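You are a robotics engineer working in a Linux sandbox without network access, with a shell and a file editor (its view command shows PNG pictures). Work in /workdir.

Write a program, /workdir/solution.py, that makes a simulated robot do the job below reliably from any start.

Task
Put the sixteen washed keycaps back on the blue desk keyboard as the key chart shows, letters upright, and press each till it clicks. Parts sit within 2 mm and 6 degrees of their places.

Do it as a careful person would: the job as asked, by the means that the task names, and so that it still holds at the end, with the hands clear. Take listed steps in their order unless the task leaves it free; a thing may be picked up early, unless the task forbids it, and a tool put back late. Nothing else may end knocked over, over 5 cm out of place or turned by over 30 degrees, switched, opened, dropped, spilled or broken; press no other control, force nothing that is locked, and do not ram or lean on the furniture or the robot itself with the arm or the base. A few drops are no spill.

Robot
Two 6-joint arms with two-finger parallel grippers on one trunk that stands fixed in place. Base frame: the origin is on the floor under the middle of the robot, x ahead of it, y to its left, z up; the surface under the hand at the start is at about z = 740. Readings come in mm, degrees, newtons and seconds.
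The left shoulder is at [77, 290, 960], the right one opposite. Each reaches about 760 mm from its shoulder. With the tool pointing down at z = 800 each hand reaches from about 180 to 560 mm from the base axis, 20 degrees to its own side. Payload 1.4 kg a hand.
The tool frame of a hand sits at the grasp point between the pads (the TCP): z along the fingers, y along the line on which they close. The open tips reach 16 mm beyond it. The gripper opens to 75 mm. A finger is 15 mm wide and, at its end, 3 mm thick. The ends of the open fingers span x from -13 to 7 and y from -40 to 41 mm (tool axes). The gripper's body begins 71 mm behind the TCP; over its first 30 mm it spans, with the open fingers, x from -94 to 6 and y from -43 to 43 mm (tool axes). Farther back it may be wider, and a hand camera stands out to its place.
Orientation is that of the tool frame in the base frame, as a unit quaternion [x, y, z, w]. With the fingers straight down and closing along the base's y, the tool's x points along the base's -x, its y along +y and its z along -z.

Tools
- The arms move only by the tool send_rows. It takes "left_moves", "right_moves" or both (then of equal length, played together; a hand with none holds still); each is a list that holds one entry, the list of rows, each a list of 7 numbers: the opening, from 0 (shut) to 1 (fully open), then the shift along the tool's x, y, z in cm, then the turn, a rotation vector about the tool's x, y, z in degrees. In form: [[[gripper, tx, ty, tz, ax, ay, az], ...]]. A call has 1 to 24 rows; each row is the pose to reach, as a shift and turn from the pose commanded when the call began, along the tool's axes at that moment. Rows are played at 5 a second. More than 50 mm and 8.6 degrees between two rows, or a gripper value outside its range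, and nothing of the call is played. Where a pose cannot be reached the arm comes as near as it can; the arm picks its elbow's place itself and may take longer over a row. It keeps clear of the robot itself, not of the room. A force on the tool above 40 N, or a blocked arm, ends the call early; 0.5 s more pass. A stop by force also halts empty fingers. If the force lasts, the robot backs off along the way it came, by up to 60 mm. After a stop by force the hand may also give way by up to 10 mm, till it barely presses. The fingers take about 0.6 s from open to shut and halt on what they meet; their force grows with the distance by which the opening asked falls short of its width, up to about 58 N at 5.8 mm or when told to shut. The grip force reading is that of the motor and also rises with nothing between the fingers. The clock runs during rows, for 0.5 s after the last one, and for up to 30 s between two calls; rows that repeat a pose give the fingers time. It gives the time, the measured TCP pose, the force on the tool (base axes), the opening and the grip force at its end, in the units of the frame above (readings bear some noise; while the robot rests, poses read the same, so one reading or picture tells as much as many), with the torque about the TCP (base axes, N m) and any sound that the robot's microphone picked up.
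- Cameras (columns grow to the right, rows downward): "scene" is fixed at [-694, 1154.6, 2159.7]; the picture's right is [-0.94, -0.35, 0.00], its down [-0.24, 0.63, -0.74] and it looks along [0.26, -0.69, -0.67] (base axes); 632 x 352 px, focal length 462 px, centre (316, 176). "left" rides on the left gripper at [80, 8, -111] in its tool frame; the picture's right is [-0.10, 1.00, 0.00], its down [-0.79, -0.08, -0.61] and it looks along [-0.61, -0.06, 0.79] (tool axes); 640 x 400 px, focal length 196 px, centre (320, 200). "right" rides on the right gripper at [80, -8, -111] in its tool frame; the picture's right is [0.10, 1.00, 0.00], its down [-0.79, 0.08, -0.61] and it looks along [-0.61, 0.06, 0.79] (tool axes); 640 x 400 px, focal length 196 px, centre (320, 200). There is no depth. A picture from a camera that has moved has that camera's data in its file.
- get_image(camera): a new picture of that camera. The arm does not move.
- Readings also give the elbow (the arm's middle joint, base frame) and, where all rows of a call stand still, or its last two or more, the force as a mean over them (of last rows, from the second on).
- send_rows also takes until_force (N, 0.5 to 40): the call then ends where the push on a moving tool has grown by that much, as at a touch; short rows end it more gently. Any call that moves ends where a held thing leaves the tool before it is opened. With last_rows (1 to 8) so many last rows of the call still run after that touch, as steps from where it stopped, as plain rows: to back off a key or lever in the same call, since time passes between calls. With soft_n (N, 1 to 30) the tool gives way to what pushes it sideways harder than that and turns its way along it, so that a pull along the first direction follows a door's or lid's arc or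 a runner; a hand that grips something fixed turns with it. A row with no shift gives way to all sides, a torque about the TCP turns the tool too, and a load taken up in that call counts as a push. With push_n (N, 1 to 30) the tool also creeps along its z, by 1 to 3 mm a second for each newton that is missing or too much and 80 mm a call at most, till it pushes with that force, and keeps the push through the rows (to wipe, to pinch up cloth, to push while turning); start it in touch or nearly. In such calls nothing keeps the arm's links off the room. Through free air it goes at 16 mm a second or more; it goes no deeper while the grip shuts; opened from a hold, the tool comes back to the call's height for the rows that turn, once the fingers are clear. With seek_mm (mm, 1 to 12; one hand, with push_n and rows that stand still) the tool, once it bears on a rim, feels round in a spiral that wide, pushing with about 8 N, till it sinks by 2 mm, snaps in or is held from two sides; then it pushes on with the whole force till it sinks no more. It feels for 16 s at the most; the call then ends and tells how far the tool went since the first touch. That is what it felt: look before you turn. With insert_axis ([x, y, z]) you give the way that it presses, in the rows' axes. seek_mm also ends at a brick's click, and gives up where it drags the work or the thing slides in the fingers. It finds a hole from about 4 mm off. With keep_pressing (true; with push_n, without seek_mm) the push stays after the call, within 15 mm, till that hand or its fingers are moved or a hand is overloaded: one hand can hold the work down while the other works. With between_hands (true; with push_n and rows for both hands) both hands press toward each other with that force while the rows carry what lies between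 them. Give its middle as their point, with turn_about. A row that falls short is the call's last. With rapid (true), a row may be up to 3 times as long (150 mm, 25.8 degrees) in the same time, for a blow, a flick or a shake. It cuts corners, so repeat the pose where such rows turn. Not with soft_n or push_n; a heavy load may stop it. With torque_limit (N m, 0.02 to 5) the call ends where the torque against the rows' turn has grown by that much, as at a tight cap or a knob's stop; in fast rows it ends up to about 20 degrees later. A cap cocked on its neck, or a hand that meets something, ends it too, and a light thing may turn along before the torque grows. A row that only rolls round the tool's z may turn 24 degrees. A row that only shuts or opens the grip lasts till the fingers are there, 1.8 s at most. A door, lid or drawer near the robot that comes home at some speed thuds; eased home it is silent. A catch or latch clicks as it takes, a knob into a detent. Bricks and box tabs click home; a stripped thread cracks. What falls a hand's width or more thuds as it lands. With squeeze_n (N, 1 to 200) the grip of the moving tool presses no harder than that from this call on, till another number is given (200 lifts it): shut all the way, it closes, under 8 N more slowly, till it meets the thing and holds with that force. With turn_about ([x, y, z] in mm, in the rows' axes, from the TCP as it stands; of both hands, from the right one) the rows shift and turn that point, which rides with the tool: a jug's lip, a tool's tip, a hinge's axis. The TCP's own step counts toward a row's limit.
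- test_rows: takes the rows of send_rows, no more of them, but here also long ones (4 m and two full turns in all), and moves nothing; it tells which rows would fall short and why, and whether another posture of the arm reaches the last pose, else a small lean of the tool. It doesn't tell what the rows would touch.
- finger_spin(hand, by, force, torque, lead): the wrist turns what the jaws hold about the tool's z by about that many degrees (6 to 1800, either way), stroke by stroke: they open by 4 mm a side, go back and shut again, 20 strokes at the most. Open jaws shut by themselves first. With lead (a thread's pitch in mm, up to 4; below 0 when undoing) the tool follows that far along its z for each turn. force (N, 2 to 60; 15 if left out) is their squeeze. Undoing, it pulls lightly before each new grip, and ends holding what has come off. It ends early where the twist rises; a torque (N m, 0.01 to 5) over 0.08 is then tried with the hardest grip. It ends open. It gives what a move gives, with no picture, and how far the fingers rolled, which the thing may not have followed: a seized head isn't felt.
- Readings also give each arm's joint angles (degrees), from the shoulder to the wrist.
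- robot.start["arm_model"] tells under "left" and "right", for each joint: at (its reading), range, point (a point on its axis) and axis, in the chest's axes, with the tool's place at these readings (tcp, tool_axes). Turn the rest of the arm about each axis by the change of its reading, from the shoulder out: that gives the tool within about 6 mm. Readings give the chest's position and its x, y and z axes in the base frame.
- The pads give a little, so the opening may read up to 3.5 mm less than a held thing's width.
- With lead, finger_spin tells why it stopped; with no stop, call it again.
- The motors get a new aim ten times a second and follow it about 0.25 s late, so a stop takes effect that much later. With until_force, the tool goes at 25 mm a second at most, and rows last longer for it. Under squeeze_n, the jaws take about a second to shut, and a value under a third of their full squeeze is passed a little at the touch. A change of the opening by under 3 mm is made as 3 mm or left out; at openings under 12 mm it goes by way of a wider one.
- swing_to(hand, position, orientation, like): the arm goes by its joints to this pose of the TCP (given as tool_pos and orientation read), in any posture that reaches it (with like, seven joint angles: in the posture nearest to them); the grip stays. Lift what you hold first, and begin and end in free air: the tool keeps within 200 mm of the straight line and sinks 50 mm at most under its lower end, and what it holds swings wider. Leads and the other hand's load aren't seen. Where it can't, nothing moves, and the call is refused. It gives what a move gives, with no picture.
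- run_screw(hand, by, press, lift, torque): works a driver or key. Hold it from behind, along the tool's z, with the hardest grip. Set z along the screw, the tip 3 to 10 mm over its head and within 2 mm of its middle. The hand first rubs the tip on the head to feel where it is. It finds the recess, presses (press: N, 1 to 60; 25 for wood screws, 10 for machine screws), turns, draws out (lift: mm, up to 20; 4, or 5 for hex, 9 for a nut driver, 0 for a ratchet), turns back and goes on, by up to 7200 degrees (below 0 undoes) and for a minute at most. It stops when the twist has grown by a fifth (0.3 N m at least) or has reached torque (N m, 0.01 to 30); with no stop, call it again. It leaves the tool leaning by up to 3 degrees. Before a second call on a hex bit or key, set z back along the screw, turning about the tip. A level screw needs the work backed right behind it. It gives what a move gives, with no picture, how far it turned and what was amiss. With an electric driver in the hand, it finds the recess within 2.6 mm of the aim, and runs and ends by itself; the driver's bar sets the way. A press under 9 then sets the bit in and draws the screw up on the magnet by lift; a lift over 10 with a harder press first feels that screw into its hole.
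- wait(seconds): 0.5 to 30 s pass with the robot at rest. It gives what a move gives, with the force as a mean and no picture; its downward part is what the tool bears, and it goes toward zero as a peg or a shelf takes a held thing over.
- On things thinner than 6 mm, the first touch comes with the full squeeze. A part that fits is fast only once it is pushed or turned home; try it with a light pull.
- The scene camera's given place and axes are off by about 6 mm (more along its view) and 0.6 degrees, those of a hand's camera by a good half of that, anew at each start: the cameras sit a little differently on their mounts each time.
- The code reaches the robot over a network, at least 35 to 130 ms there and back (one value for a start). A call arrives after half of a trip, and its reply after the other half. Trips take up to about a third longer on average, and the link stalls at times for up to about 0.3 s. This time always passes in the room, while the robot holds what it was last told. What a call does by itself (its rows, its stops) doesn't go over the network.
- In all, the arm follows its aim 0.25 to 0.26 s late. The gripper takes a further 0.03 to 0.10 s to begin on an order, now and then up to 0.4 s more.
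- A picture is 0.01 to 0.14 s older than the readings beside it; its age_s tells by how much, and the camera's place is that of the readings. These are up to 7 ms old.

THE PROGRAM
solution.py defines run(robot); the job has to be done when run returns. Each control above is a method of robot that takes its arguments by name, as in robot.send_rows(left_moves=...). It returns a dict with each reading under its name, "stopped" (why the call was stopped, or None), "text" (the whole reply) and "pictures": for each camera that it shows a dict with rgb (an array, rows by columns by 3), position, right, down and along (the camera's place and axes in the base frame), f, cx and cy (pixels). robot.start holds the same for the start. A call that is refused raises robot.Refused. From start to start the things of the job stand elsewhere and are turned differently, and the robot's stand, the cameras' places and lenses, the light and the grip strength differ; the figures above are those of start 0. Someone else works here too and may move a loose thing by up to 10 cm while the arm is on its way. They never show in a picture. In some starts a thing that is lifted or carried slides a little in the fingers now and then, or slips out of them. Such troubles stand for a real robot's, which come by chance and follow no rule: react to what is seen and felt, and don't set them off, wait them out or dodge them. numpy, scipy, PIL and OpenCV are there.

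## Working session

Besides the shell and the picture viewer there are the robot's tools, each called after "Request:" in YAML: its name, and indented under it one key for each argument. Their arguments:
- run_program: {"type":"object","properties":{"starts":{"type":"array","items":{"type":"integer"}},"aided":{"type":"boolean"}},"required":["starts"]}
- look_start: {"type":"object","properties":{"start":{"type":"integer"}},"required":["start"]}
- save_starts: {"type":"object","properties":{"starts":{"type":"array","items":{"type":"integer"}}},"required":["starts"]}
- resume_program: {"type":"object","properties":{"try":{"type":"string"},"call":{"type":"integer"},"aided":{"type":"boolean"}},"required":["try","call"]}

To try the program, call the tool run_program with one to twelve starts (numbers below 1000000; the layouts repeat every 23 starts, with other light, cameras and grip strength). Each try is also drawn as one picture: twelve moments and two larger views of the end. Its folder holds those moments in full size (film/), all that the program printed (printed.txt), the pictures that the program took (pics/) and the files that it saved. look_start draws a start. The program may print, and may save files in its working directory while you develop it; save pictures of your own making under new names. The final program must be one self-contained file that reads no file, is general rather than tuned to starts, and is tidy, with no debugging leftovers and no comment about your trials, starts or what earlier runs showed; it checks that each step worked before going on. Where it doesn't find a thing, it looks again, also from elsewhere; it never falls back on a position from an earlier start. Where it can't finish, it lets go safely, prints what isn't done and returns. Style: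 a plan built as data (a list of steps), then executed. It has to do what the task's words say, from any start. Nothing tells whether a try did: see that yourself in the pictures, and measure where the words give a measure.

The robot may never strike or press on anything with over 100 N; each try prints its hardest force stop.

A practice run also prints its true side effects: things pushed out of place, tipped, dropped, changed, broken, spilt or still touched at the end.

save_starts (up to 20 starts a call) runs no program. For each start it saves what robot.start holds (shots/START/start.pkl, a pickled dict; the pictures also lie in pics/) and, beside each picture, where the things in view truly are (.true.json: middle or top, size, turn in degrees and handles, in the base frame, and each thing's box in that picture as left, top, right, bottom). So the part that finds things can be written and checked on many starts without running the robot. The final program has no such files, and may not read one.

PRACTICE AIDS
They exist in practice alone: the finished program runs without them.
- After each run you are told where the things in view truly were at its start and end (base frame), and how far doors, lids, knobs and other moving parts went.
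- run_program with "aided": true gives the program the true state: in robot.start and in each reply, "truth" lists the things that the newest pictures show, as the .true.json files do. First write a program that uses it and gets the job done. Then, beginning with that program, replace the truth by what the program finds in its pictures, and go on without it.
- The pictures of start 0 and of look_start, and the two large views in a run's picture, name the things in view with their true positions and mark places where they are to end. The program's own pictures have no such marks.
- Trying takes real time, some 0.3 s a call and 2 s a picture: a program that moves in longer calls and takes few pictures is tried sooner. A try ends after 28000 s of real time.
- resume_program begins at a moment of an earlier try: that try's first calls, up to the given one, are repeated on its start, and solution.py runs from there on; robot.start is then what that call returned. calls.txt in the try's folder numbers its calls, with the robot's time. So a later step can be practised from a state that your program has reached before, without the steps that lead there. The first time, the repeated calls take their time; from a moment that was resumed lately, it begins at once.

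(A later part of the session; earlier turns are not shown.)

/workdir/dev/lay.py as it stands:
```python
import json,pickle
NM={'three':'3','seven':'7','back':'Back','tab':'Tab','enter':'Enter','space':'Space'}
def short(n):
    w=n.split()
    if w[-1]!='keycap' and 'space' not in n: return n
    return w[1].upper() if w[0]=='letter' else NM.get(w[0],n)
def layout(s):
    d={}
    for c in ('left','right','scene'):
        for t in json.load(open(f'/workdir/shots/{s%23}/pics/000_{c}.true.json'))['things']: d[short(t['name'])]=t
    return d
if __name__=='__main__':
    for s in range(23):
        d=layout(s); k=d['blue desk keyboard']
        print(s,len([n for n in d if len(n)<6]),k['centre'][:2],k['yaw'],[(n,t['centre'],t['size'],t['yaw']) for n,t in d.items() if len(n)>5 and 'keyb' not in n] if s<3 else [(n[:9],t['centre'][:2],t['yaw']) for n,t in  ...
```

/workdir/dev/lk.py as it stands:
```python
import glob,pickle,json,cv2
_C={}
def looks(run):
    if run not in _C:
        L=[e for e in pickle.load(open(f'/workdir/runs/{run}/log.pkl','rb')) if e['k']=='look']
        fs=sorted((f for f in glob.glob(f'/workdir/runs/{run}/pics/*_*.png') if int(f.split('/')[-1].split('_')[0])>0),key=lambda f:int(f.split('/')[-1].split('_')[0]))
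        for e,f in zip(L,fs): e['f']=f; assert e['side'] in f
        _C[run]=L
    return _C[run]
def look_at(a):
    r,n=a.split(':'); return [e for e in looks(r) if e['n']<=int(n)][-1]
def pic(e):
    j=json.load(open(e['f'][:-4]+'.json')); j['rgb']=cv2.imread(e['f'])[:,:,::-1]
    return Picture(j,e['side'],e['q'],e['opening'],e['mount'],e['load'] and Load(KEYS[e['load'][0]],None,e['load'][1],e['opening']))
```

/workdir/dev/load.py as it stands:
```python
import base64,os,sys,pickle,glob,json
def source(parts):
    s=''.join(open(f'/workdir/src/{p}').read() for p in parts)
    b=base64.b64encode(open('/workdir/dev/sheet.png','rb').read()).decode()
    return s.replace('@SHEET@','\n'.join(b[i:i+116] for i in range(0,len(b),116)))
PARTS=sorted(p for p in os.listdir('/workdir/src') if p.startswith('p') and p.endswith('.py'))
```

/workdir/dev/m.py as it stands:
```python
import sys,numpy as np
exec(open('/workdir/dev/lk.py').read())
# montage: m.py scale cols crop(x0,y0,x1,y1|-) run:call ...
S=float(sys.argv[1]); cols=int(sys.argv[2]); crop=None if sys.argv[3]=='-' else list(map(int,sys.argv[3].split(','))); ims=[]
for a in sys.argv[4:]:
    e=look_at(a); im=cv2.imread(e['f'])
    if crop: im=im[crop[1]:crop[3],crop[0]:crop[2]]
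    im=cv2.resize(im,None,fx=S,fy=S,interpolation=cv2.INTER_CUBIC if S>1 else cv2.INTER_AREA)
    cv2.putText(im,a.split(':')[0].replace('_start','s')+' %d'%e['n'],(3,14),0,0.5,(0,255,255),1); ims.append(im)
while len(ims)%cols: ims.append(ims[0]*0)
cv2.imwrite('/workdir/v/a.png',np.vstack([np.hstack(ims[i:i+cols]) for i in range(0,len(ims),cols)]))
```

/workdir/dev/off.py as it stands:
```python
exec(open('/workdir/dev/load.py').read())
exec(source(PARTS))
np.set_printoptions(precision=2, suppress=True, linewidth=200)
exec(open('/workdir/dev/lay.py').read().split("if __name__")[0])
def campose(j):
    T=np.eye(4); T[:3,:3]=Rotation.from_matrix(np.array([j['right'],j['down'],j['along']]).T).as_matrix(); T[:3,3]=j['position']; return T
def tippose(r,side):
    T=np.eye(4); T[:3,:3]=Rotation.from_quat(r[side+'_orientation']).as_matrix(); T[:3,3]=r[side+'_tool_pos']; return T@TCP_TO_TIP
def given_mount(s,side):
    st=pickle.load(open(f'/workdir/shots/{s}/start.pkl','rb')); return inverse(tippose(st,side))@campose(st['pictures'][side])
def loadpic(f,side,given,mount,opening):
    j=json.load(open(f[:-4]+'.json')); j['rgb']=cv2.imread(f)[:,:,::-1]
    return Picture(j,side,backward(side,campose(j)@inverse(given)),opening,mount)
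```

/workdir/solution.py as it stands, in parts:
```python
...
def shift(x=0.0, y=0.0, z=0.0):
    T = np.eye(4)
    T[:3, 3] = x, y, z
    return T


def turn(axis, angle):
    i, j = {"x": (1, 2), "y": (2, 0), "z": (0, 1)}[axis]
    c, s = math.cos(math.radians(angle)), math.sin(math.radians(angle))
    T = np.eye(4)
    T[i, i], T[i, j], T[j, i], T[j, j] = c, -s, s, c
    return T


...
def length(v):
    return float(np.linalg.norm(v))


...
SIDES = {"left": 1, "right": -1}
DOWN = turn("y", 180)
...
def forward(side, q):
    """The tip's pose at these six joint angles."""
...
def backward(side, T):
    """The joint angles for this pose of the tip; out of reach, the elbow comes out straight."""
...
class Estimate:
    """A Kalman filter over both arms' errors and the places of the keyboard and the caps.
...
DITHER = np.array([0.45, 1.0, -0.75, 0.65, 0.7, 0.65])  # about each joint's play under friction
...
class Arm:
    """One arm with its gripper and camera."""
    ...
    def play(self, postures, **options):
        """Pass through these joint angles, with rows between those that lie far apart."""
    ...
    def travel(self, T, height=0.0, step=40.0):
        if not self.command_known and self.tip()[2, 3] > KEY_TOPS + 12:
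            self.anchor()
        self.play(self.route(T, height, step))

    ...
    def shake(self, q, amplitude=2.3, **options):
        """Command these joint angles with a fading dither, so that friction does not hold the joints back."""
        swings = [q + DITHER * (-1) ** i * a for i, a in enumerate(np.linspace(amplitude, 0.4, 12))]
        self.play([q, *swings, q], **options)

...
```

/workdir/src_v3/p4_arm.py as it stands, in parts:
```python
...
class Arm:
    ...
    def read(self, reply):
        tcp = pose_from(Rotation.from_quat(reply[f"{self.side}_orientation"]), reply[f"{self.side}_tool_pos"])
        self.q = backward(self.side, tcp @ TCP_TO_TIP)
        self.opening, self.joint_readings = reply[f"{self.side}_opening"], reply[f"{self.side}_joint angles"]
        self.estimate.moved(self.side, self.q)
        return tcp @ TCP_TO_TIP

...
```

Request:
run_program:
  starts: [12,20,4,3]

```text
start 12: the program ran to its end; ended at 93 s after 46 calls; force stops 0; side effects: none; picture: runs/034_start12/film.png
truly, at the start (base frame, mm): blue desk keyboard middle [422.0, -50.0, 753.0], turned -90.0 degrees; three keycap middle [306.0, -244.0, 745.0], turned -151.0 degrees; seven keycap middle [263.0, 127.0, 745.0], turned 122.0 degrees; back keycap middle [559.0, -205.0, 745.0], turned -68.0 degrees; tab keycap middle [389.0, -249.0, 745.0], turned -69.0 degrees; letter w keycap middle [341.0, -346.0, 745.0], turned -136.0 degrees; letter r keycap middle [272.0, 176.0, 745.0], turned -128.0 degrees; letter y keycap middle [305.0, 122.0, 745.0], turned 162.0 degrees; letter p keycap middle [270.0, -78.0, 745.0], turned 166.0 degrees; letter d keycap middle [480.0, 227.0, 745.0], turned 145.0 degrees; letter g keycap middle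 [432.0, -257.0, 745.0], turned 55.0 degrees; letter k keycap middle [476.0, -263.0, 745.0], turned 146.0 degrees; enter keycap middle [517.0, -77.0, 745.0], turned 168.0 degrees; letter c keycap middle [314.0, -50.0, 745.0], turned 133.0 degrees; letter b keycap middle [245.0, -30.0, 745.0], turned -3.0 degrees; letter m keycap middle [611.0, 128.0, 745.0], turned -29.0 degrees
truly, at the end (base frame, mm): blue desk keyboard middle [422.0, -50.0, 753.0], turned -90.0 degrees; three keycap middle [306.0, -244.0, 745.0], turned -151.0 degrees; seven keycap middle [263.0, 127.0, 745.0], turned 122.0 degrees; back keycap middle [559.0, -205.0, 745.0], turned -68.0 degrees; tab keycap middle [389.0, -249.0, 745.0], turned -69.0 degrees; letter w keycap middle [341.0, -346.0, 745.0], turned -136.0 degrees; letter r keycap middle [272.0, 176.0, 745.0], turned -128.0 degrees; letter y keycap middle [305.0, 122.0, 745.0], turned 162.0 degrees; letter p keycap middle [270.0, -78.0, 745.0], turned 166.0 degrees; letter d keycap middle [480.0, 227.0, 745.0], turned 145.0 degrees; letter g keycap middle [432.0, -257.0, 745.0], turned 55.0 degrees; letter k keycap middle [476.0, -263.0, 745.0], turned 146.0 degrees; enter keycap middle [517.0, -77.0, 745.0], turned 168.0 degrees; letter c keycap middle [314.0, -50.0, 745.0], turned 133.0 degrees; letter b keycap middle [245.0, -30.0, 745.0], turned -3.0 degrees; letter m keycap middle [611.0, 128.0, 745.0], turned -29.0 degrees
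l play [0.46 0.59 0.52 0.96 0.7  0.88] 2.6:[0.2 0.6 0.6 0.5 0.5 0.4] 2.0:[0.3 0.5 0.5 0.6 0.5 0.5] 1.5:[-0.1  0.  -0.   0.1  0.3  0.4] 1.1:[0.3 0.  0.1 0.1 0.3 0.3]
l play [0.22 0.72 0.19 0.67 0.91 0.97] 2.6:[0.2 0.4 0.1 0.3 0.3 0.2] 2.0:[-0.   0.4  1.   0.9  0.3  0.1] 1.5:[ 0.3 -0.   0.1  0.1  0.2  0.3] 1.1:[-0.  -0.1 -0.2 -0.3  0.2  0.1]
r play [0.84 0.76 0.63 1.02 0.61 0.77] 2.6:[0.4 0.6 0.6 0.7 0.4 0.4] 2.0:[0.2 0.5 0.5 0.5 0.5 0.3] 1.5:[0.2 0.1 0.1 0.1 0.1 0.1] 1.1:[ 0.1 -0.   0.  -0.   0.2  0.2]
r play [0.51 0.8  0.25 0.59 0.61 0.52] 2.6:[-0.1  0.4  0.5  0.9  0.3  0.5] 2.0:[0.3 0.4 0.6 0.7 0.4 0.2] 1.5:[0.1 0.  0.2 0.2 0.3 0.2] 1.1:[ 0.3 -0.1  0.1  0.2  0.4  0.4]

start 20: the program ran to its end; ended at 92 s after 46 calls; force stops 0; side effects: none; picture: runs/034_start20/film.png
truly, at the start (base frame, mm): blue desk keyboard middle [440.0, -24.0, 753.0], turned -92.0 degrees; three keycap middle [434.0, -210.0, 745.0], turned -63.0 degrees; seven keycap middle [267.0, 93.0, 745.0], turned 14.0 degrees; back keycap middle [546.0, -145.0, 745.0], turned -139.0 degrees; tab keycap middle [548.0, 31.0, 745.0], turned 130.0 degrees; letter w keycap middle [317.0, -240.0, 745.0], turned 2.0 degrees; letter r keycap middle [209.0, 115.0, 745.0], turned 12.0 degrees; letter y keycap middle [205.0, 37.0, 745.0], turned -94.0 degrees; letter p keycap middle [271.0, -105.0, 745.0], turned 176.0 degrees; letter d keycap middle [523.0, 251.0, 745.0], turned -11.0 degrees; letter g keycap middle [344.0, -173.0, 745.0], turned -58.0 degrees; letter k keycap middle [342.0, -12.0, 745.0], turned 138.0 degrees; enter keycap middle [579.0, -69.0, 745.0], turned -33.0 degrees; letter c keycap middle [569.0, -21.0, 745.0], turned 126.0 degrees; letter m keycap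 middle [524.0, -23.0, 745.0], turned -12.0 degrees; space bar middle [618.0, 219.0, 745.0], turned -89.0 degrees
truly, at the end (base frame, mm): blue desk keyboard middle [440.0, -24.0, 753.0], turned -92.0 degrees; three keycap middle [434.0, -210.0, 745.0], turned -63.0 degrees; seven keycap middle [267.0, 93.0, 745.0], turned 14.0 degrees; back keycap middle [546.0, -145.0, 745.0], turned -139.0 degrees; tab keycap middle [548.0, 31.0, 745.0], turned 130.0 degrees; letter w keycap middle [317.0, -240.0, 745.0], turned 2.0 degrees; letter r keycap middle [209.0, 115.0, 745.0], turned 12.0 degrees; letter y keycap middle [205.0, 37.0, 745.0], turned -94.0 degrees; letter p keycap middle [271.0, -105.0, 745.0], turned 176.0 degrees; letter d keycap middle [523.0, 251.0, 745.0], turned -11.0 degrees; letter g keycap middle [344.0, -173.0, 745.0], turned -58.0 degrees; letter k keycap middle [342.0, -12.0, 745.0], turned 138.0 degrees; enter keycap middle [579.0, -69.0, 745.0], turned -33.0 degrees; letter c keycap middle [569.0, -21.0, 745.0], turned 126.0 degrees; letter m keycap middle [524.0, -23.0, 745.0], turned -12.0 degrees; space bar middle [618.0, 219.0, 745.0], turned -89.0 degrees
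l play [0.57 0.88 0.89 0.88 0.46 0.74] 2.6:[0.4 0.8 0.6 0.3 0.6 0.8] 2.0:[0.2 0.6 0.8 0.6 0.2 0.5] 1.5:[0.2 0.1 0.1 0.5 0.3 0.3] 1.1:[ 0.1  0.1  0.1  0.5 -0.1  0.2]
l play [0.52 0.98 0.83 0.96 0.71 0.95] 2.6:[0.2 0.5 0.6 0.6 0.2 0.4] 2.0:[0.5 0.2 0.4 0.5 0.5 0.6] 1.5:[0.1 0.  0.3 0.3 0.4 0. ] 1.1:[-0.1 -0.  -0.1  0.   0.2  0.3]
r play [0.78 0.73 0.66 0.62 0.91 0.86] 2.6:[0.3 0.7 0.9 0.7 0.3 0.3] 2.0:[0.2 0.4 0.6 0.5 0.3 0.6] 1.5:[0.1 0.2 0.4 0.4 0.2 0.2] 1.1:[0.  0.1 0.2 0.3 0.1 0.2]
r play [0.79 0.83 0.61 0.62 1.   0.79] 2.6:[0.4 0.7 0.9 0.7 0.4 0.4] 2.0:[0.1 0.2 0.4 0.3 0.3 0.1] 1.5:[ 0.2 -0.   0.   0.2  0.3  0.3] 1.1:[-0.2  0.1  0.3  0.5  0.1  0.3]

start 4: the program ran to its end; ended at 93 s after 46 calls; force stops 0; side effects: none; picture: runs/034_start4/film.png
truly, at the start (base frame, mm): blue desk keyboard middle [289.0, 2.0, 753.0], turned 38.0 degrees; three keycap middle [301.0, -249.0, 745.0], turned 63.0 degrees; seven keycap middle [595.0, 0.0, 745.0], turned 105.0 degrees; back keycap middle [386.0, -188.0, 745.0], turned 16.0 degrees; tab keycap middle [437.0, -388.0, 745.0], turned 55.0 degrees; letter w keycap middle [513.0, -220.0, 745.0], turned -95.0 degrees; letter r keycap middle [576.0, 351.0, 745.0], turned 115.0 degrees; letter y keycap middle [514.0, 237.0, 745.0], turned 151.0 degrees; letter p keycap middle [252.0, -166.0, 745.0], turned -77.0 degrees; letter d keycap middle [490.0, 304.0, 745.0], turned -115.0 degrees; letter k keycap middle [246.0, -204.0, 745.0], turned -63.0 degrees; enter keycap middle [495.0, 137.0, 745.0], turned -103.0 degrees; letter c keycap middle [528.0, 46.0, 745.0], turned -103.0 degrees; letter b keycap middle [443.0, -309.0, 745.0], turned -151.0 degrees; letter m keycap middle [442.0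, 256.0, 745.0], turned 94.0 degrees; space bar middle [504.0, -45.0, 745.0], turned -135.0 degrees
truly, at the end (base frame, mm): blue desk keyboard middle [289.0, 2.0, 753.0], turned 38.0 degrees; three keycap middle [301.0, -249.0, 745.0], turned 63.0 degrees; seven keycap middle [595.0, 0.0, 745.0], turned 105.0 degrees; back keycap middle [386.0, -188.0, 745.0], turned 16.0 degrees; tab keycap middle [437.0, -388.0, 745.0], turned 55.0 degrees; letter w keycap middle [513.0, -220.0, 745.0], turned -95.0 degrees; letter r keycap middle [576.0, 351.0, 745.0], turned 115.0 degrees; letter y keycap middle [514.0, 237.0, 745.0], turned 151.0 degrees; letter p keycap middle [252.0, -166.0, 745.0], turned -77.0 degrees; letter d keycap middle [490.0, 304.0, 745.0], turned -115.0 degrees; letter k keycap middle [246.0, -204.0, 745.0], turned -63.0 degrees; enter keycap middle [495.0, 137.0, 745.0], turned -103.0 degrees; letter c keycap middle [528.0, 46.0, 745.0], turned -103.0 degrees; letter b keycap middle [443.0, -309.0, 745.0], turned -151.0 degrees; letter m keycap middle [442.0, 256.0, 745.0], turned 94.0 degrees; space bar middle [504.0, -45.0, 745.0], turned -135.0 degrees
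l play [0.37 0.72 0.75 1.09 0.95 0.32] 2.6:[0.3 0.7 0.6 0.5 0.4 0.6] 2.0:[0.1 0.4 0.4 0.5 0.5 0.4] 1.5:[0.1 0.1 0.2 0.2 0.3 0.3] 1.1:[ 0.1 -0.   0.  -0.1  0.1  0.1]
l play [0.25 1.08 1.03 1.26 0.98 0.52] 2.6:[0.4 0.6 0.5 0.5 0.3 0.5] 2.0:[0.4 0.5 0.8 0.8 0.4 0.4] 1.5:[ 0.1 -0.   0.   0.   0.1  0.5] 1.1:[ 0.1 -0.1 -0.   0.1 -0.1  0. ]
r play [0.58 0.72 0.72 0.88 1.09 0.93] 2.6:[0.3 0.7 0.5 0.2 0.5 0.4] 2.0:[0.3 0.3 0.  0.2 0.4 0.6] 1.5:[0.1 0.3 0.4 0.3 0.1 0.4] 1.1:[0.  0.1 0.2 0.1 0.1 0.2]
r play [0.39 0.69 0.29 0.57 1.03 0.87] 2.6:[0.6 0.6 0.6 0.6 0.6 0.4] 2.0:[0.4 0.2 0.3 0.4 0.5 0.5] 1.5:[ 0.3  0.  -0.2 -0.1  0.2  0.2] 1.1:[ 0.1 -0.   0.   0.3  0.   0.1]

start 3: the program ran to its end; ended at 93 s after 46 calls; force stops 0; side effects: none; picture: runs/034_start3/film.png
truly, at the start (base frame, mm): blue desk keyboard middle [417.0, 1.0, 753.0], turned -90.0 degrees; three keycap middle [217.0, -55.0, 745.0], turned -117.0 degrees; seven keycap middle [585.0, 22.0, 745.0], turned 131.0 degrees; back keycap middle [582.0, -154.0, 745.0], turned 110.0 degrees; tab keycap middle [217.0, 17.0, 745.0], turned 179.0 degrees; letter w keycap middle [336.0, -309.0, 745.0], turned 26.0 degrees; letter r keycap middle [301.0, 18.0, 745.0], turned 87.0 degrees; letter y keycap middle [234.0, 60.0, 745.0], turned -81.0 degrees; letter p keycap middle [407.0, -339.0, 745.0], turned -21.0 degrees; letter d keycap middle [295.0, 77.0, 745.0], turned 153.0 degrees; letter g keycap middle [448.0, -239.0, 745.0], turned 78.0 degrees; letter k keycap middle [579.0, -90.0, 745.0], turned -53.0 degrees; enter keycap middle [309.0, -140.0, 745.0], turned 173.0 degrees; letter c keycap middle [234.0, 233.0, 745.0], turned -130.0 degrees; letter b keycap middle [516.0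, 158.0, 745.0], turned 131.0 degrees; letter m keycap middle [637.0, 200.0, 745.0], turned -65.0 degrees
truly, at the end (base frame, mm): blue desk keyboard middle [417.0, 1.0, 753.0], turned -90.0 degrees; three keycap middle [217.0, -55.0, 745.0], turned -117.0 degrees; seven keycap middle [585.0, 22.0, 745.0], turned 131.0 degrees; back keycap middle [582.0, -154.0, 745.0], turned 110.0 degrees; tab keycap middle [217.0, 17.0, 745.0], turned 179.0 degrees; letter w keycap middle [336.0, -309.0, 745.0], turned 26.0 degrees; letter r keycap middle [301.0, 18.0, 745.0], turned 87.0 degrees; letter y keycap middle [234.0, 60.0, 745.0], turned -81.0 degrees; letter p keycap middle [407.0, -339.0, 745.0], turned -21.0 degrees; letter d keycap middle [295.0, 77.0, 745.0], turned 153.0 degrees; letter g keycap middle [448.0, -239.0, 745.0], turned 78.0 degrees; letter k keycap middle [579.0, -90.0, 745.0], turned -53.0 degrees; enter keycap middle [309.0, -140.0, 745.0], turned 173.0 degrees; letter c keycap middle [234.0, 233.0, 745.0], turned -130.0 degrees; letter b keycap middle [516.0, 158.0, 745.0], turned 131.0 degrees; letter m keycap middle [637.0, 200.0, 745.0], turned -65.0 degrees
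l play [0.29 0.7  0.64 0.82 0.95 0.35] 2.6:[0.3 0.9 1.1 0.9 0.4 0.4] 2.0:[0.1 0.3 0.5 0.6 0.1 0.5] 1.5:[ 0.   0.  -0.   0.2  0.2  0.2] 1.1:[-0.1  0.1  0.1  0.3  0.1  0.1]
l play [0.27 1.12 0.92 1.07 0.87 0.38] 2.6:[ 0.3  0.3 -0.   0.2  0.7  0.1] 2.0:[0.2 0.2 0.3 0.4 0.4 0.1] 1.5:[-0.2  0.   0.2  0.1  0.2  0.1] 1.1:[ 0.1 -0.   0.   0.5  0.   0.3]
r play [0.3  0.68 0.89 1.15 0.87 0.88] 2.6:[0.6 0.7 0.7 0.6 0.5 0.6] 2.0:[-0.2  0.6  0.8  0.7  0.4  0.2] 1.5:[0.  0.2 0.2 0.1 0.  0.4] 1.1:[-0.   0.   0.1  0.1  0.1  0.3]
r play [0.24 1.17 1.44 1.6  0.9  0.53] 2.6:[0.6 0.7 0.4 0.1 0.4 0.4] 2.0:[0.2 0.1 0.3 0.7 0.3 0.5] 1.5:[0.1 0.2 0.4 0.2 0.1 0.3] 1.1:[-0.2 -0.   0.1  0.   0.   0.2]
```

```bash
cd /workdir && python3 dev/m.py 2 4 240,120,400,280 023_start20:88 023_start20:92 023_start20:96 023_start20:100 023_start12:96 023_start12:104 023_start12:120 023_start12:124; python3 - <<'E'
exec(open('/workdir/dev/off.py').read()); exec(open('/workdir/dev/lk.py').read())
np.set_printoptions(precision=1,suppress=True,linewidth=200)
for a in '20:88 20:92 20:96 20:100 20:104 12:96 12:104 12:120'.split():
    e=look_at('023_start'+a); print(a,e['q'],e['opening'],e['tip'][:3,3])
E
grep -E "^\[(7[0-9]|8[0-9]|9[0-9]|10[0-9]) .*settle" runs/023_start20/out.txt | cut -c1-100
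```

```text
20:88 [ 18.6  67.1  49.5  52.8  86.5 -23.1] 26.9 [ 548.9 -147.3  746.1]
20:92 [ 18.7  67.1  49.1  52.9  86.5 -23.1] 27.6 [ 549.9 -145.9  748.1]
20:96 [ 18.7  66.8  48.3  53.8  86.6 -22.8] 27.6 [ 550.5 -145.4  753.2]
20:100 [ 18.8  67.1  50.4  52.4  86.7 -22.7] 27.6 [ 545.2 -147.   741.7]
20:104 [ 18.7  67.4  49.5  52.8  86.6 -23. ] 27.6 [ 547.7 -147.3  743. ]
12:96 [32.3 69.1 46.6 33.9 86.4 -1.6] 27.3 [559.3   3.2 750.6]
12:104 [32.2 69.  48.7 32.6 86.4 -1.8] 27.0 [555.3  -0.5 742.8]
12:120 [32.1 67.7 49.3 32.4 86.3 -1.5] 27.0 [556.9   0.5 751.7]
[79 156s]     settle True [-1.77 -0.09 -0.73] droop [-0.62 -0.03 -1.76]
[81 160s]     settle True [-0.81  0.03  0.34] droop [-0.9  -0.02 -1.64]
[87 169s]     settle True [ 0.24 -1.08 -0.4 ] droop [-0.82 -0.4  -1.78]
[95 184s]     settle False [1.81 0.89 6.62] droop [-0.35 -0.5   1.8 ]
[99 194s]     settle False [-3.5  -0.61 -4.8 ] droop [-3.2  -1.03 -5.27]
[103 204s]     settle False [-1.08 -0.88 -3.51] droop [-2.55 -0.12 -4.44]
```

View /workdir/v/a.png

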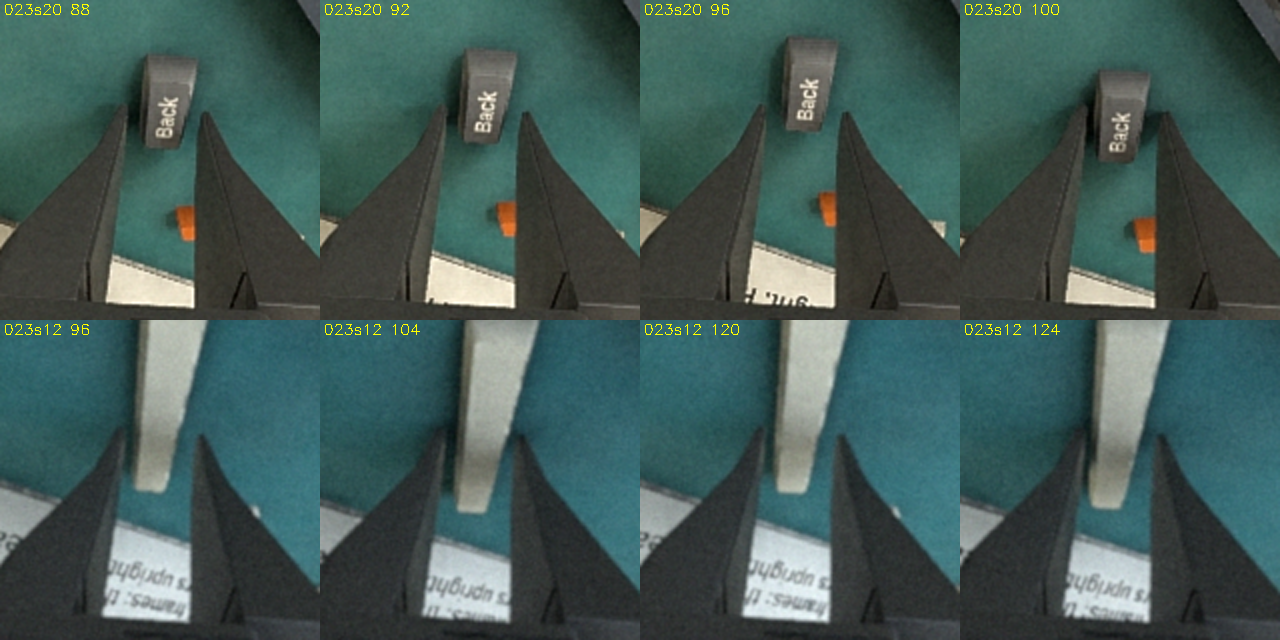

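```bash
cd /workdir && cat > dev/fr.py <<'E'
def run(robot):
    np.set_printoptions(precision=1,suppress=True,linewidth=200)
    rng=np.random.default_rng(1); R={}
    def swing(arm,q,a0,a1,n): arm.play([q,*[q+DITHER*(-1)**i*a for i,a in enumerate(np.linspace(a0,a1,n))],q])
    V={'2.3-.4/12':(2.3,.4,12),'1.8-.4/12':(1.8,.4,12),'1.8-.6/20':(1.8,.6,20),'1.5-.6/14':(1.5,.6,14),'2.1-.5/22':(2.1,.5,22)}
    for side in SIDES:
        arm=Arm(robot,side,Estimate()); s=SIDES[side]
        for name,T in (('near',shift(300,200*s,830)@turn('y',195)),('far',shift(560,140*s,830)@turn('y',165))):
            arm.travel(T,850); q=backward(side,T)
            for off in ((0,0,13),(4,-3,3),(-4,3,-3),(0,0,13)):
                for k,v in V.items():
                    arm.shake(backward(side,shift(*off)@T)); swing(arm,q,*v)
                    R.setdefault((side,name),{}).setdefault(k,[]).append(forward(side,arm.q)[:3,3]-T[:3,3])
        arm.travel(shift(270,450*s,950)@DOWN,880)
    for k in V:
        print(k,*('| %s %.1f %.1f z%+.1f'%(p[0][0]+p[1][0],length(np.std(d[k],0)[:2]),np.std(d[k],0)[2],np.mean(d[k],0)[2]) for p,d in R.items()))
E
python3 - <<'E'
exec(open('/workdir/dev/load.py').read())
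open('/workdir/solution.py','w').write(source(PARTS)+open('/workdir/dev/fr.py').read())
E
```

```text
(no output)
```

Request:
run_program:
  starts: [12,20,3]
  aided: true

```text
start 12: the program ran to its end; ended at 623 s after 166 calls; force stops 0; side effects: none; picture: runs/035_start12/film.png
truly, at the start (base frame, mm): blue desk keyboard middle [422.0, -50.0, 753.0], turned -90.0 degrees; three keycap middle [306.0, -244.0, 745.0], turned -151.0 degrees; seven keycap middle [263.0, 127.0, 745.0], turned 122.0 degrees; back keycap middle [559.0, -205.0, 745.0], turned -68.0 degrees; tab keycap middle [389.0, -249.0, 745.0], turned -69.0 degrees; letter w keycap middle [341.0, -346.0, 745.0], turned -136.0 degrees; letter r keycap middle [272.0, 176.0, 745.0], turned -128.0 degrees; letter y keycap middle [305.0, 122.0, 745.0], turned 162.0 degrees; letter p keycap middle [270.0, -78.0, 745.0], turned 166.0 degrees; letter d keycap middle [480.0, 227.0, 745.0], turned 145.0 degrees; letter g keycap middle [432.0, -257.0, 745.0], turned 55.0 degrees; letter k keycap middle [476.0, -263.0, 745.0], turned 146.0 degrees; enter keycap middle [517.0, -77.0, 745.0], turned 168.0 degrees; letter c keycap middle [314.0, -50.0, 745.0], turned 133.0 degrees; letter b keycap middle [245.0, -30.0, 745.0], turned -3.0 degrees; letter m keycap middle [611.0, 128.0, 745.0], turned -29.0 degrees
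truly, at the end (base frame, mm): blue desk keyboard middle [422.0, -50.0, 753.0], turned -90.0 degrees; three keycap middle [306.0, -244.0, 745.0], turned -151.0 degrees; seven keycap middle [263.0, 127.0, 745.0], turned 122.0 degrees; back keycap middle [559.0, -205.0, 745.0], turned -68.0 degrees; tab keycap middle [389.0, -249.0, 745.0], turned -69.0 degrees; letter w keycap middle [341.0, -346.0, 745.0], turned -136.0 degrees; letter r keycap middle [272.0, 176.0, 745.0], turned -128.0 degrees; letter y keycap middle [305.0, 122.0, 745.0], turned 162.0 degrees; letter p keycap middle [270.0, -78.0, 745.0], turned 166.0 degrees; letter d keycap middle [480.0, 227.0, 745.0], turned 145.0 degrees; letter g keycap middle [432.0, -257.0, 745.0], turned 55.0 degrees; letter k keycap middle [476.0, -263.0, 745.0], turned 146.0 degrees; enter keycap middle [517.0, -77.0, 745.0], turned 168.0 degrees; letter c keycap middle [314.0, -50.0, 745.0], turned 133.0 degrees; letter b keycap middle [245.0, -30.0, 745.0], turned -3.0 degrees; letter m keycap middle [611.0, 128.0, 745.0], turned -29.0 degrees
2.3-.4/12 | ln 0.6 0.6 z-0.7 | lf 1.2 1.6 z-2.0 | rn 0.8 0.3 z-0.7 | rf 3.1 5.5 z-2.6
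1.8-.4/12 | ln 0.7 0.4 z-1.1 | lf 0.8 1.6 z-1.9 | rn 0.4 0.4 z-1.2 | rf 2.8 6.0 z-0.4
1.8-.6/20 | ln 0.4 0.6 z-1.0 | lf 0.8 1.1 z-1.9 | rn 0.4 0.2 z-1.1 | rf 2.2 4.3 z-3.6
1.5-.6/14 | ln 0.7 0.7 z-1.4 | lf 0.8 0.9 z-0.3 | rn 0.5 0.5 z-0.8 | rf 1.3 2.7 z-5.0
2.1-.5/22 | ln 0.8 0.5 z-0.5 | lf 1.2 1.6 z-2.2 | rn 0.6 0.4 z-0.8 | rf 2.8 6.0 z-3.6

start 20: the program ran to its end; ended at 621 s after 166 calls; force stops 0; side effects: none; picture: runs/035_start20/film.png
truly, at the start (base frame, mm): blue desk keyboard middle [440.0, -24.0, 753.0], turned -92.0 degrees; three keycap middle [434.0, -210.0, 745.0], turned -63.0 degrees; seven keycap middle [267.0, 93.0, 745.0], turned 14.0 degrees; back keycap middle [546.0, -145.0, 745.0], turned -139.0 degrees; tab keycap middle [548.0, 31.0, 745.0], turned 130.0 degrees; letter w keycap middle [317.0, -240.0, 745.0], turned 2.0 degrees; letter r keycap middle [209.0, 115.0, 745.0], turned 12.0 degrees; letter y keycap middle [205.0, 37.0, 745.0], turned -94.0 degrees; letter p keycap middle [271.0, -105.0, 745.0], turned 176.0 degrees; letter d keycap middle [523.0, 251.0, 745.0], turned -11.0 degrees; letter g keycap middle [344.0, -173.0, 745.0], turned -58.0 degrees; letter k keycap middle [342.0, -12.0, 745.0], turned 138.0 degrees; enter keycap middle [579.0, -69.0, 745.0], turned -33.0 degrees; letter c keycap middle [569.0, -21.0, 745.0], turned 126.0 degrees; letter m keycap middle [524.0, -23.0, 745.0], turned -12.0 degrees; space bar middle [618.0, 219.0, 745.0], turned -89.0 degrees
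truly, at the end (base frame, mm): blue desk keyboard middle [440.0, -24.0, 753.0], turned -92.0 degrees; three keycap middle [434.0, -210.0, 745.0], turned -63.0 degrees; seven keycap middle [267.0, 93.0, 745.0], turned 14.0 degrees; back keycap middle [546.0, -145.0, 745.0], turned -139.0 degrees; tab keycap middle [548.0, 31.0, 745.0], turned 130.0 degrees; letter w keycap middle [317.0, -240.0, 745.0], turned 2.0 degrees; letter r keycap middle [209.0, 115.0, 745.0], turned 12.0 degrees; letter y keycap middle [205.0, 37.0, 745.0], turned -94.0 degrees; letter p keycap middle [271.0, -105.0, 745.0], turned 176.0 degrees; letter d keycap middle [523.0, 251.0, 745.0], turned -11.0 degrees; letter g keycap middle [344.0, -173.0, 745.0], turned -58.0 degrees; letter k keycap middle [342.0, -12.0, 745.0], turned 138.0 degrees; enter keycap middle [579.0, -69.0, 745.0], turned -33.0 degrees; letter c keycap middle [569.0, -21.0, 745.0], turned 126.0 degrees; letter m keycap middle [524.0, -23.0, 745.0], turned -12.0 degrees; space bar middle [618.0, 219.0, 745.0], turned -89.0 degrees
2.3-.4/12 | ln 0.3 0.4 z-0.5 | lf 0.8 1.1 z-3.4 | rn 0.6 0.5 z-0.6 | rf 1.5 1.4 z-0.3
1.8-.4/12 | ln 0.4 0.1 z-1.3 | lf 1.2 1.9 z-3.3 | rn 0.4 0.4 z-0.9 | rf 1.1 1.7 z-3.0
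1.8-.6/20 | ln 0.4 0.5 z-1.1 | lf 1.0 1.6 z-2.2 | rn 0.5 0.3 z-0.6 | rf 0.8 0.9 z-1.4
1.5-.6/14 | ln 0.5 0.5 z-0.6 | lf 0.9 1.6 z-0.3 | rn 0.5 0.3 z-1.0 | rf 0.7 0.9 z-3.2
2.1-.5/22 | ln 0.4 0.5 z-0.7 | lf 0.9 1.7 z-1.3 | rn 0.5 0.2 z-0.7 | rf 1.3 1.7 z-1.1

start 3: the program ran to its end; ended at 625 s after 166 calls; force stops 0; side effects: none; picture: runs/035_start3/film.png
truly, at the start (base frame, mm): blue desk keyboard middle [417.0, 1.0, 753.0], turned -90.0 degrees; three keycap middle [217.0, -55.0, 745.0], turned -117.0 degrees; seven keycap middle [585.0, 22.0, 745.0], turned 131.0 degrees; back keycap middle [582.0, -154.0, 745.0], turned 110.0 degrees; tab keycap middle [217.0, 17.0, 745.0], turned 179.0 degrees; letter w keycap middle [336.0, -309.0, 745.0], turned 26.0 degrees; letter r keycap middle [301.0, 18.0, 745.0], turned 87.0 degrees; letter y keycap middle [234.0, 60.0, 745.0], turned -81.0 degrees; letter p keycap middle [407.0, -339.0, 745.0], turned -21.0 degrees; letter d keycap middle [295.0, 77.0, 745.0], turned 153.0 degrees; letter g keycap middle [448.0, -239.0, 745.0], turned 78.0 degrees; letter k keycap middle [579.0, -90.0, 745.0], turned -53.0 degrees; enter keycap middle [309.0, -140.0, 745.0], turned 173.0 degrees; letter c keycap middle [234.0, 233.0, 745.0], turned -130.0 degrees; letter b keycap middle [516.0, 158.0, 745.0], turned 131.0 degrees; letter m keycap middle [637.0, 200.0, 745.0], turned -65.0 degrees
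truly, at the end (base frame, mm): blue desk keyboard middle [417.0, 1.0, 753.0], turned -90.0 degrees; three keycap middle [217.0, -55.0, 745.0], turned -117.0 degrees; seven keycap middle [585.0, 22.0, 745.0], turned 131.0 degrees; back keycap middle [582.0, -154.0, 745.0], turned 110.0 degrees; tab keycap middle [217.0, 17.0, 745.0], turned 179.0 degrees; letter w keycap middle [336.0, -309.0, 745.0], turned 26.0 degrees; letter r keycap middle [301.0, 18.0, 745.0], turned 87.0 degrees; letter y keycap middle [234.0, 60.0, 745.0], turned -81.0 degrees; letter p keycap middle [407.0, -339.0, 745.0], turned -21.0 degrees; letter d keycap middle [295.0, 77.0, 745.0], turned 153.0 degrees; letter g keycap middle [448.0, -239.0, 745.0], turned 78.0 degrees; letter k keycap middle [579.0, -90.0, 745.0], turned -53.0 degrees; enter keycap middle [309.0, -140.0, 745.0], turned 173.0 degrees; letter c keycap middle [234.0, 233.0, 745.0], turned -130.0 degrees; letter b keycap middle [516.0, 158.0, 745.0], turned 131.0 degrees; letter m keycap middle [637.0, 200.0, 745.0], turned -65.0 degrees
2.3-.4/12 | ln 0.7 0.3 z-0.6 | lf 1.1 1.6 z-0.9 | rn 0.8 0.2 z-0.5 | rf 1.0 2.1 z-2.9
1.8-.4/12 | ln 0.9 0.2 z-1.0 | lf 0.8 1.3 z-3.2 | rn 0.4 0.5 z-1.0 | rf 1.6 3.1 z-3.2
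1.8-.6/20 | ln 0.3 0.3 z-0.5 | lf 1.4 4.7 z-0.5 | rn 0.8 0.4 z-1.0 | rf 0.7 1.5 z-0.3
1.5-.6/14 | ln 0.4 1.2 z-0.8 | lf 1.0 1.7 z+0.6 | rn 0.6 0.6 z-0.9 | rf 0.9 3.2 z-2.2
2.1-.5/22 | ln 0.5 0.3 z-0.9 | lf 2.0 4.0 z-2.4 | rn 0.6 0.3 z-0.9 | rf 1.6 2.9 z-6.0
```

```bash
cd /workdir && cat > dev/fr.py <<'E'
def run(robot):
    np.set_printoptions(precision=1,suppress=True,linewidth=200)
    R={}
    def fade(D,a0,a1,n,hold=1): return [np.array(D)*(-1)**i*a for i,a in enumerate(np.linspace(a0,a1,n)) for _ in range(hold)]
    D=DITHER
    V={'base':fade(D,2.3,.4,12),
       'same':fade(np.abs(D),1.8,.4,12),
       'elb1.2':fade(D*(1,1,1.6,1,1,1),1.8,.4,12),
       'sh.6':fade(D*(1,.6,1,1,1,1),2.0,.4,12),
       'slow':fade(D,1.3,.2,11,2),
       'tail':fade(D,2.0,.2,20),
       'seq':fade(D*(1,1,0,0,0,0),1.8,.5,11)+fade(D*(0,0,1,1,1,1),2.0,.5,11)}
    for side in SIDES:
        arm=Arm(robot,side,Estimate()); s=SIDES[side]
        T=shift(560,140*s,830)@turn('y',165)
        arm.travel(T,850); q=backward(side,T)
        for off in ((0,0,13),(4,-3,3),(-4,3,-3),(0,0,13),(0,0,-5),(0,0,0)):
            for k,v in V.items():
                arm.play([backward(side,shift(*off)@T)]*2); arm.play([q,*(q+d for d in v),q])
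                R.setdefault(side,{}).setdefault(k,[]).append(np.r_[forward(side,arm.q)[:3,3]-T[:3,3],arm.q-q])
        arm.travel(shift(270,450*s,950)@DOWN,880)
    for k in V:
        print(k,*('| %s %.1f %.1f z%+.1f q %s'%(p[0],length(np.std(d[k],0)[:2]),np.std(d[k],0)[2],np.mean(d[k],0)[2],(np.std(d[k],0)[4:7]*100).round().astype(int)) for p,d in R.items()))
E
python3 - <<'E'
exec(open('/workdir/dev/load.py').read())
open('/workdir/solution.py','w').write(source(PARTS)+open('/workdir/dev/fr.py').read())
E
```

```text
(no output)
```

Request:
run_program:
  starts: [12,3]
  aided: true

```text
start 12: the program ran to its end; ended at 455 s after 172 calls; force stops 0; side effects: none; picture: runs/036_start12/film.png
truly, at the start (base frame, mm): blue desk keyboard middle [422.0, -50.0, 753.0], turned -90.0 degrees; three keycap middle [306.0, -244.0, 745.0], turned -151.0 degrees; seven keycap middle [263.0, 127.0, 745.0], turned 122.0 degrees; back keycap middle [559.0, -205.0, 745.0], turned -68.0 degrees; tab keycap middle [389.0, -249.0, 745.0], turned -69.0 degrees; letter w keycap middle [341.0, -346.0, 745.0], turned -136.0 degrees; letter r keycap middle [272.0, 176.0, 745.0], turned -128.0 degrees; letter y keycap middle [305.0, 122.0, 745.0], turned 162.0 degrees; letter p keycap middle [270.0, -78.0, 745.0], turned 166.0 degrees; letter d keycap middle [480.0, 227.0, 745.0], turned 145.0 degrees; letter g keycap middle [432.0, -257.0, 745.0], turned 55.0 degrees; letter k keycap middle [476.0, -263.0, 745.0], turned 146.0 degrees; enter keycap middle [517.0, -77.0, 745.0], turned 168.0 degrees; letter c keycap middle [314.0, -50.0, 745.0], turned 133.0 degrees; letter b keycap middle [245.0, -30.0, 745.0], turned -3.0 degrees; letter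 m keycap middle [611.0, 128.0, 745.0], turned -29.0 degrees
truly, at the end (base frame, mm): blue desk keyboard middle [422.0, -50.0, 753.0], turned -90.0 degrees; three keycap middle [306.0, -244.0, 745.0], turned -151.0 degrees; seven keycap middle [263.0, 127.0, 745.0], turned 122.0 degrees; back keycap middle [559.0, -205.0, 745.0], turned -68.0 degrees; tab keycap middle [389.0, -249.0, 745.0], turned -69.0 degrees; letter w keycap middle [341.0, -346.0, 745.0], turned -136.0 degrees; letter r keycap middle [272.0, 176.0, 745.0], turned -128.0 degrees; letter y keycap middle [305.0, 122.0, 745.0], turned 162.0 degrees; letter p keycap middle [270.0, -78.0, 745.0], turned 166.0 degrees; letter d keycap middle [480.0, 227.0, 745.0], turned 145.0 degrees; letter g keycap middle [432.0, -257.0, 745.0], turned 55.0 degrees; letter k keycap middle [476.0, -263.0, 745.0], turned 146.0 degrees; enter keycap middle [517.0, -77.0, 745.0], turned 168.0 degrees; letter c keycap middle [314.0, -50.0, 745.0], turned 133.0 degrees; letter b keycap middle [245.0, -30.0, 745.0], turned -3.0 degrees; letter m keycap middle [611.0, 128.0, 745.0], turned -29.0 degrees
base | l 1.3 1.4 z-3.6 q [35 73 41] | r 1.9 5.3 z+0.5 q [58 45 21]
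same | l 1.4 2.8 z-0.9 q [38 53 29] | r 1.8 2.6 z-4.3 q [27 84 48]
elb1.2 | l 1.2 2.3 z-3.0 q [16 58 32] | r 2.1 3.1 z+0.2 q [19 60 30]
sh.6 | l 0.9 1.1 z-1.3 q [33 54 42] | r 2.3 3.9 z+1.1 q [22 70 33]
slow | l 1.1 1.7 z-0.9 q [22 66 38] | r 1.5 3.1 z-1.7 q [28 79 42]
tail | l 1.2 2.3 z-0.9 q [12 63 36] | r 2.7 5.2 z-3.1 q [ 21 101  47]
seq | l 1.6 3.0 z-1.3 q [15 65 35] | r 2.7 4.4 z-0.3 q [14 84 33]

start 3: the program ran to its end; ended at 456 s after 172 calls; force stops 0; side effects: none; picture: runs/036_start3/film.png
truly, at the start (base frame, mm): blue desk keyboard middle [417.0, 1.0, 753.0], turned -90.0 degrees; three keycap middle [217.0, -55.0, 745.0], turned -117.0 degrees; seven keycap middle [585.0, 22.0, 745.0], turned 131.0 degrees; back keycap middle [582.0, -154.0, 745.0], turned 110.0 degrees; tab keycap middle [217.0, 17.0, 745.0], turned 179.0 degrees; letter w keycap middle [336.0, -309.0, 745.0], turned 26.0 degrees; letter r keycap middle [301.0, 18.0, 745.0], turned 87.0 degrees; letter y keycap middle [234.0, 60.0, 745.0], turned -81.0 degrees; letter p keycap middle [407.0, -339.0, 745.0], turned -21.0 degrees; letter d keycap middle [295.0, 77.0, 745.0], turned 153.0 degrees; letter g keycap middle [448.0, -239.0, 745.0], turned 78.0 degrees; letter k keycap middle [579.0, -90.0, 745.0], turned -53.0 degrees; enter keycap middle [309.0, -140.0, 745.0], turned 173.0 degrees; letter c keycap middle [234.0, 233.0, 745.0], turned -130.0 degrees; letter b keycap middle [516.0, 158.0, 745.0], turned 131.0 degrees; letter m keycap middle [637.0, 200.0, 745.0], turned -65.0 degrees
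truly, at the end (base frame, mm): blue desk keyboard middle [417.0, 1.0, 753.0], turned -90.0 degrees; three keycap middle [217.0, -55.0, 745.0], turned -117.0 degrees; seven keycap middle [585.0, 22.0, 745.0], turned 131.0 degrees; back keycap middle [582.0, -154.0, 745.0], turned 110.0 degrees; tab keycap middle [217.0, 17.0, 745.0], turned 179.0 degrees; letter w keycap middle [336.0, -309.0, 745.0], turned 26.0 degrees; letter r keycap middle [301.0, 18.0, 745.0], turned 87.0 degrees; letter y keycap middle [234.0, 60.0, 745.0], turned -81.0 degrees; letter p keycap middle [407.0, -339.0, 745.0], turned -21.0 degrees; letter d keycap middle [295.0, 77.0, 745.0], turned 153.0 degrees; letter g keycap middle [448.0, -239.0, 745.0], turned 78.0 degrees; letter k keycap middle [579.0, -90.0, 745.0], turned -53.0 degrees; enter keycap middle [309.0, -140.0, 745.0], turned 173.0 degrees; letter c keycap middle [234.0, 233.0, 745.0], turned -130.0 degrees; letter b keycap middle [516.0, 158.0, 745.0], turned 131.0 degrees; letter m keycap middle [637.0, 200.0, 745.0], turned -65.0 degrees
base | l 1.7 3.0 z+1.0 q [18 76 38] | r 1.7 2.5 z-2.2 q [ 45 122  67]
same | l 2.3 4.3 z-0.3 q [ 44 131  71] | r 2.1 3.3 z-1.6 q [ 38 105  55]
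elb1.2 | l 1.2 2.2 z-2.5 q [17 59 35] | r 1.1 2.7 z-0.4 q [24 44 27]
sh.6 | l 0.5 2.0 z-0.1 q [23 18 20] | r 1.3 2.6 z-1.7 q [27 71 41]
slow | l 1.7 3.1 z-1.1 q [36 93 50] | r 1.1 2.4 z-1.5 q [34 62 36]
tail | l 0.6 1.5 z-2.3 q [24 40 29] | r 0.9 1.6 z-2.3 q [19 48 28]
seq | l 1.9 4.3 z-3.0 q [56 92 54] | r 1.7 3.1 z-2.4 q [15 86 52]
```

```bash
cd /workdir && cat > dev/fr.py <<'E'
def run(robot):
    np.set_printoptions(precision=2,suppress=True,linewidth=200)
    side='right'; arm=Arm(robot,side,Estimate()); s=-1
    T=shift(560,140*s,830)@turn('y',165)
    arm.travel(T,850); q=backward(side,T); print(q)
    def show(t): print(t,(arm.q-q)[1:4],(forward(side,arm.q)[:3,3]-T[:3,3]).round(1))
    for i in range(6): arm.shake(q); show('shake')
    for i in range(2): arm.play([q]*3); show('still')
    for i in range(3): arm.shake(q,1.0); show('small')
    for d in (.4,.8,1.2,1.6,2,1.6,1.2,.8,.4,0,-.4,-.8,-1.2,-1.6,-2): arm.play([q+(0,0,d,0,0,0)]*2); show('elbow %.1f'%d)
E
python3 - <<'E'
exec(open('/workdir/dev/load.py').read())
open('/workdir/solution.py','w').write(source(PARTS)+open('/workdir/dev/fr.py').read())
E
```

```text
(no output)
```

Request:
run_program:
  starts: [12]
  aided: true

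```text
start 12: the program ran to its end; ended at 50 s after 27 calls; force stops 0; side effects: none; picture: runs/037_start12/film.png
truly, at the start (base frame, mm): blue desk keyboard middle [422.0, -50.0, 753.0], turned -90.0 degrees; three keycap middle [306.0, -244.0, 745.0], turned -151.0 degrees; seven keycap middle [263.0, 127.0, 745.0], turned 122.0 degrees; back keycap middle [559.0, -205.0, 745.0], turned -68.0 degrees; tab keycap middle [389.0, -249.0, 745.0], turned -69.0 degrees; letter w keycap middle [341.0, -346.0, 745.0], turned -136.0 degrees; letter r keycap middle [272.0, 176.0, 745.0], turned -128.0 degrees; letter y keycap middle [305.0, 122.0, 745.0], turned 162.0 degrees; letter p keycap middle [270.0, -78.0, 745.0], turned 166.0 degrees; letter d keycap middle [480.0, 227.0, 745.0], turned 145.0 degrees; letter g keycap middle [432.0, -257.0, 745.0], turned 55.0 degrees; letter k keycap middle [476.0, -263.0, 745.0], turned 146.0 degrees; enter keycap middle [517.0, -77.0, 745.0], turned 168.0 degrees; letter c keycap middle [314.0, -50.0, 745.0], turned 133.0 degrees; letter b keycap middle [245.0, -30.0, 745.0], turned -3.0 degrees; letter m keycap middle [611.0, 128.0, 745.0], turned -29.0 degrees
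truly, at the end (base frame, mm): blue desk keyboard middle [422.0, -50.0, 753.0], turned -90.0 degrees; three keycap middle [306.0, -244.0, 745.0], turned -151.0 degrees; seven keycap middle [263.0, 127.0, 745.0], turned 122.0 degrees; back keycap middle [559.0, -205.0, 745.0], turned -68.0 degrees; tab keycap middle [389.0, -249.0, 745.0], turned -69.0 degrees; letter w keycap middle [341.0, -346.0, 745.0], turned -136.0 degrees; letter r keycap middle [272.0, 176.0, 745.0], turned -128.0 degrees; letter y keycap middle [305.0, 122.0, 745.0], turned 162.0 degrees; letter p keycap middle [270.0, -78.0, 745.0], turned 166.0 degrees; letter d keycap middle [480.0, 227.0, 745.0], turned 145.0 degrees; letter g keycap middle [432.0, -257.0, 745.0], turned 55.0 degrees; letter k keycap middle [476.0, -263.0, 745.0], turned 146.0 degrees; enter keycap middle [517.0, -77.0, 745.0], turned 168.0 degrees; letter c keycap middle [314.0, -50.0, 745.0], turned 133.0 degrees; letter b keycap middle [245.0, -30.0, 745.0], turned -3.0 degrees; letter m keycap middle [611.0, 128.0, 745.0], turned -29.0 degrees
[17.84 61.43 41.55 62.71 94.55 17.27]
shake [-0.21  0.59  0.12] [-2.5 -1.  -1. ]
shake [ 0.66  0.8  -0.1 ] [-4.3 -2.4 -9.5]
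shake [0.34 0.14 0.44] [-3.1 -1.5 -3.8]
shake [ 0.07  0.53 -0.28] [-1.2 -0.5 -3. ]
shake [ 0.39 -0.6   0.38] [-0.2  0.8 -0.7]
shake [-0.23  1.2  -0.51] [-2.7 -0.1 -3.5]
still [-0.18  1.05 -0.41] [-2.6  0.  -3.3]
still [-0.13  0.94 -0.35] [-2.5  0.  -3.2]
small [-0.33  0.69 -0.35] [-0.9  0.1 -0.3]
small [0.14 0.63 0.03] [-3.6  0.5 -4.2]
small [-0.25  0.49 -0.14] [-1.1  0.2 -0.1]
elbow 0.4 [-0.14  1.34 -0.38] [-3.9 -1.  -5. ]
elbow 0.8 [-0.1   1.29 -0.15] [-4.7 -1.7 -5.2]
elbow 1.2 [ 0.05  1.96 -0.35] [-7.1 -2.3 -9.5]
elbow 1.6 [-0.08  2.08 -0.19] [-8.1 -2.4 -9. ]
elbow 2.0 [ 0.02  1.89 -0.11] [-7.8 -2.6 -9. ]
elbow 1.6 [0.05 1.08 0.17] [-5.4 -1.9 -5.6]
elbow 1.2 [-0.04  0.82  0.26] [-4.6 -1.6 -3.6]
elbow 0.8 [-0.03  1.22 -0.15] [-4.5 -1.8 -5.5]
elbow 0.4 [-0.18 -0.38  0.39] [ 0.5 -0.4  3.2]
elbow 0.0 [ 0.01  0.22 -0.13] [-0.5  0.2 -1.1]
elbow -0.4 [-0.42 -0.18 -0.26] [2.7 1.3 4.7]
elbow -0.8 [-0.43 -0.63 -0.09] [3.8 1.7 6.9]
elbow -1.2 [-0.32 -1.57 -0.06] [ 7.3  2.9 10.5]
elbow -1.6 [-0.3  -1.69 -0.01] [ 7.6  2.7 10.8]
elbow -2.0 [-0.19 -2.28  0.12] [ 9.3  3.1 12.7]
```

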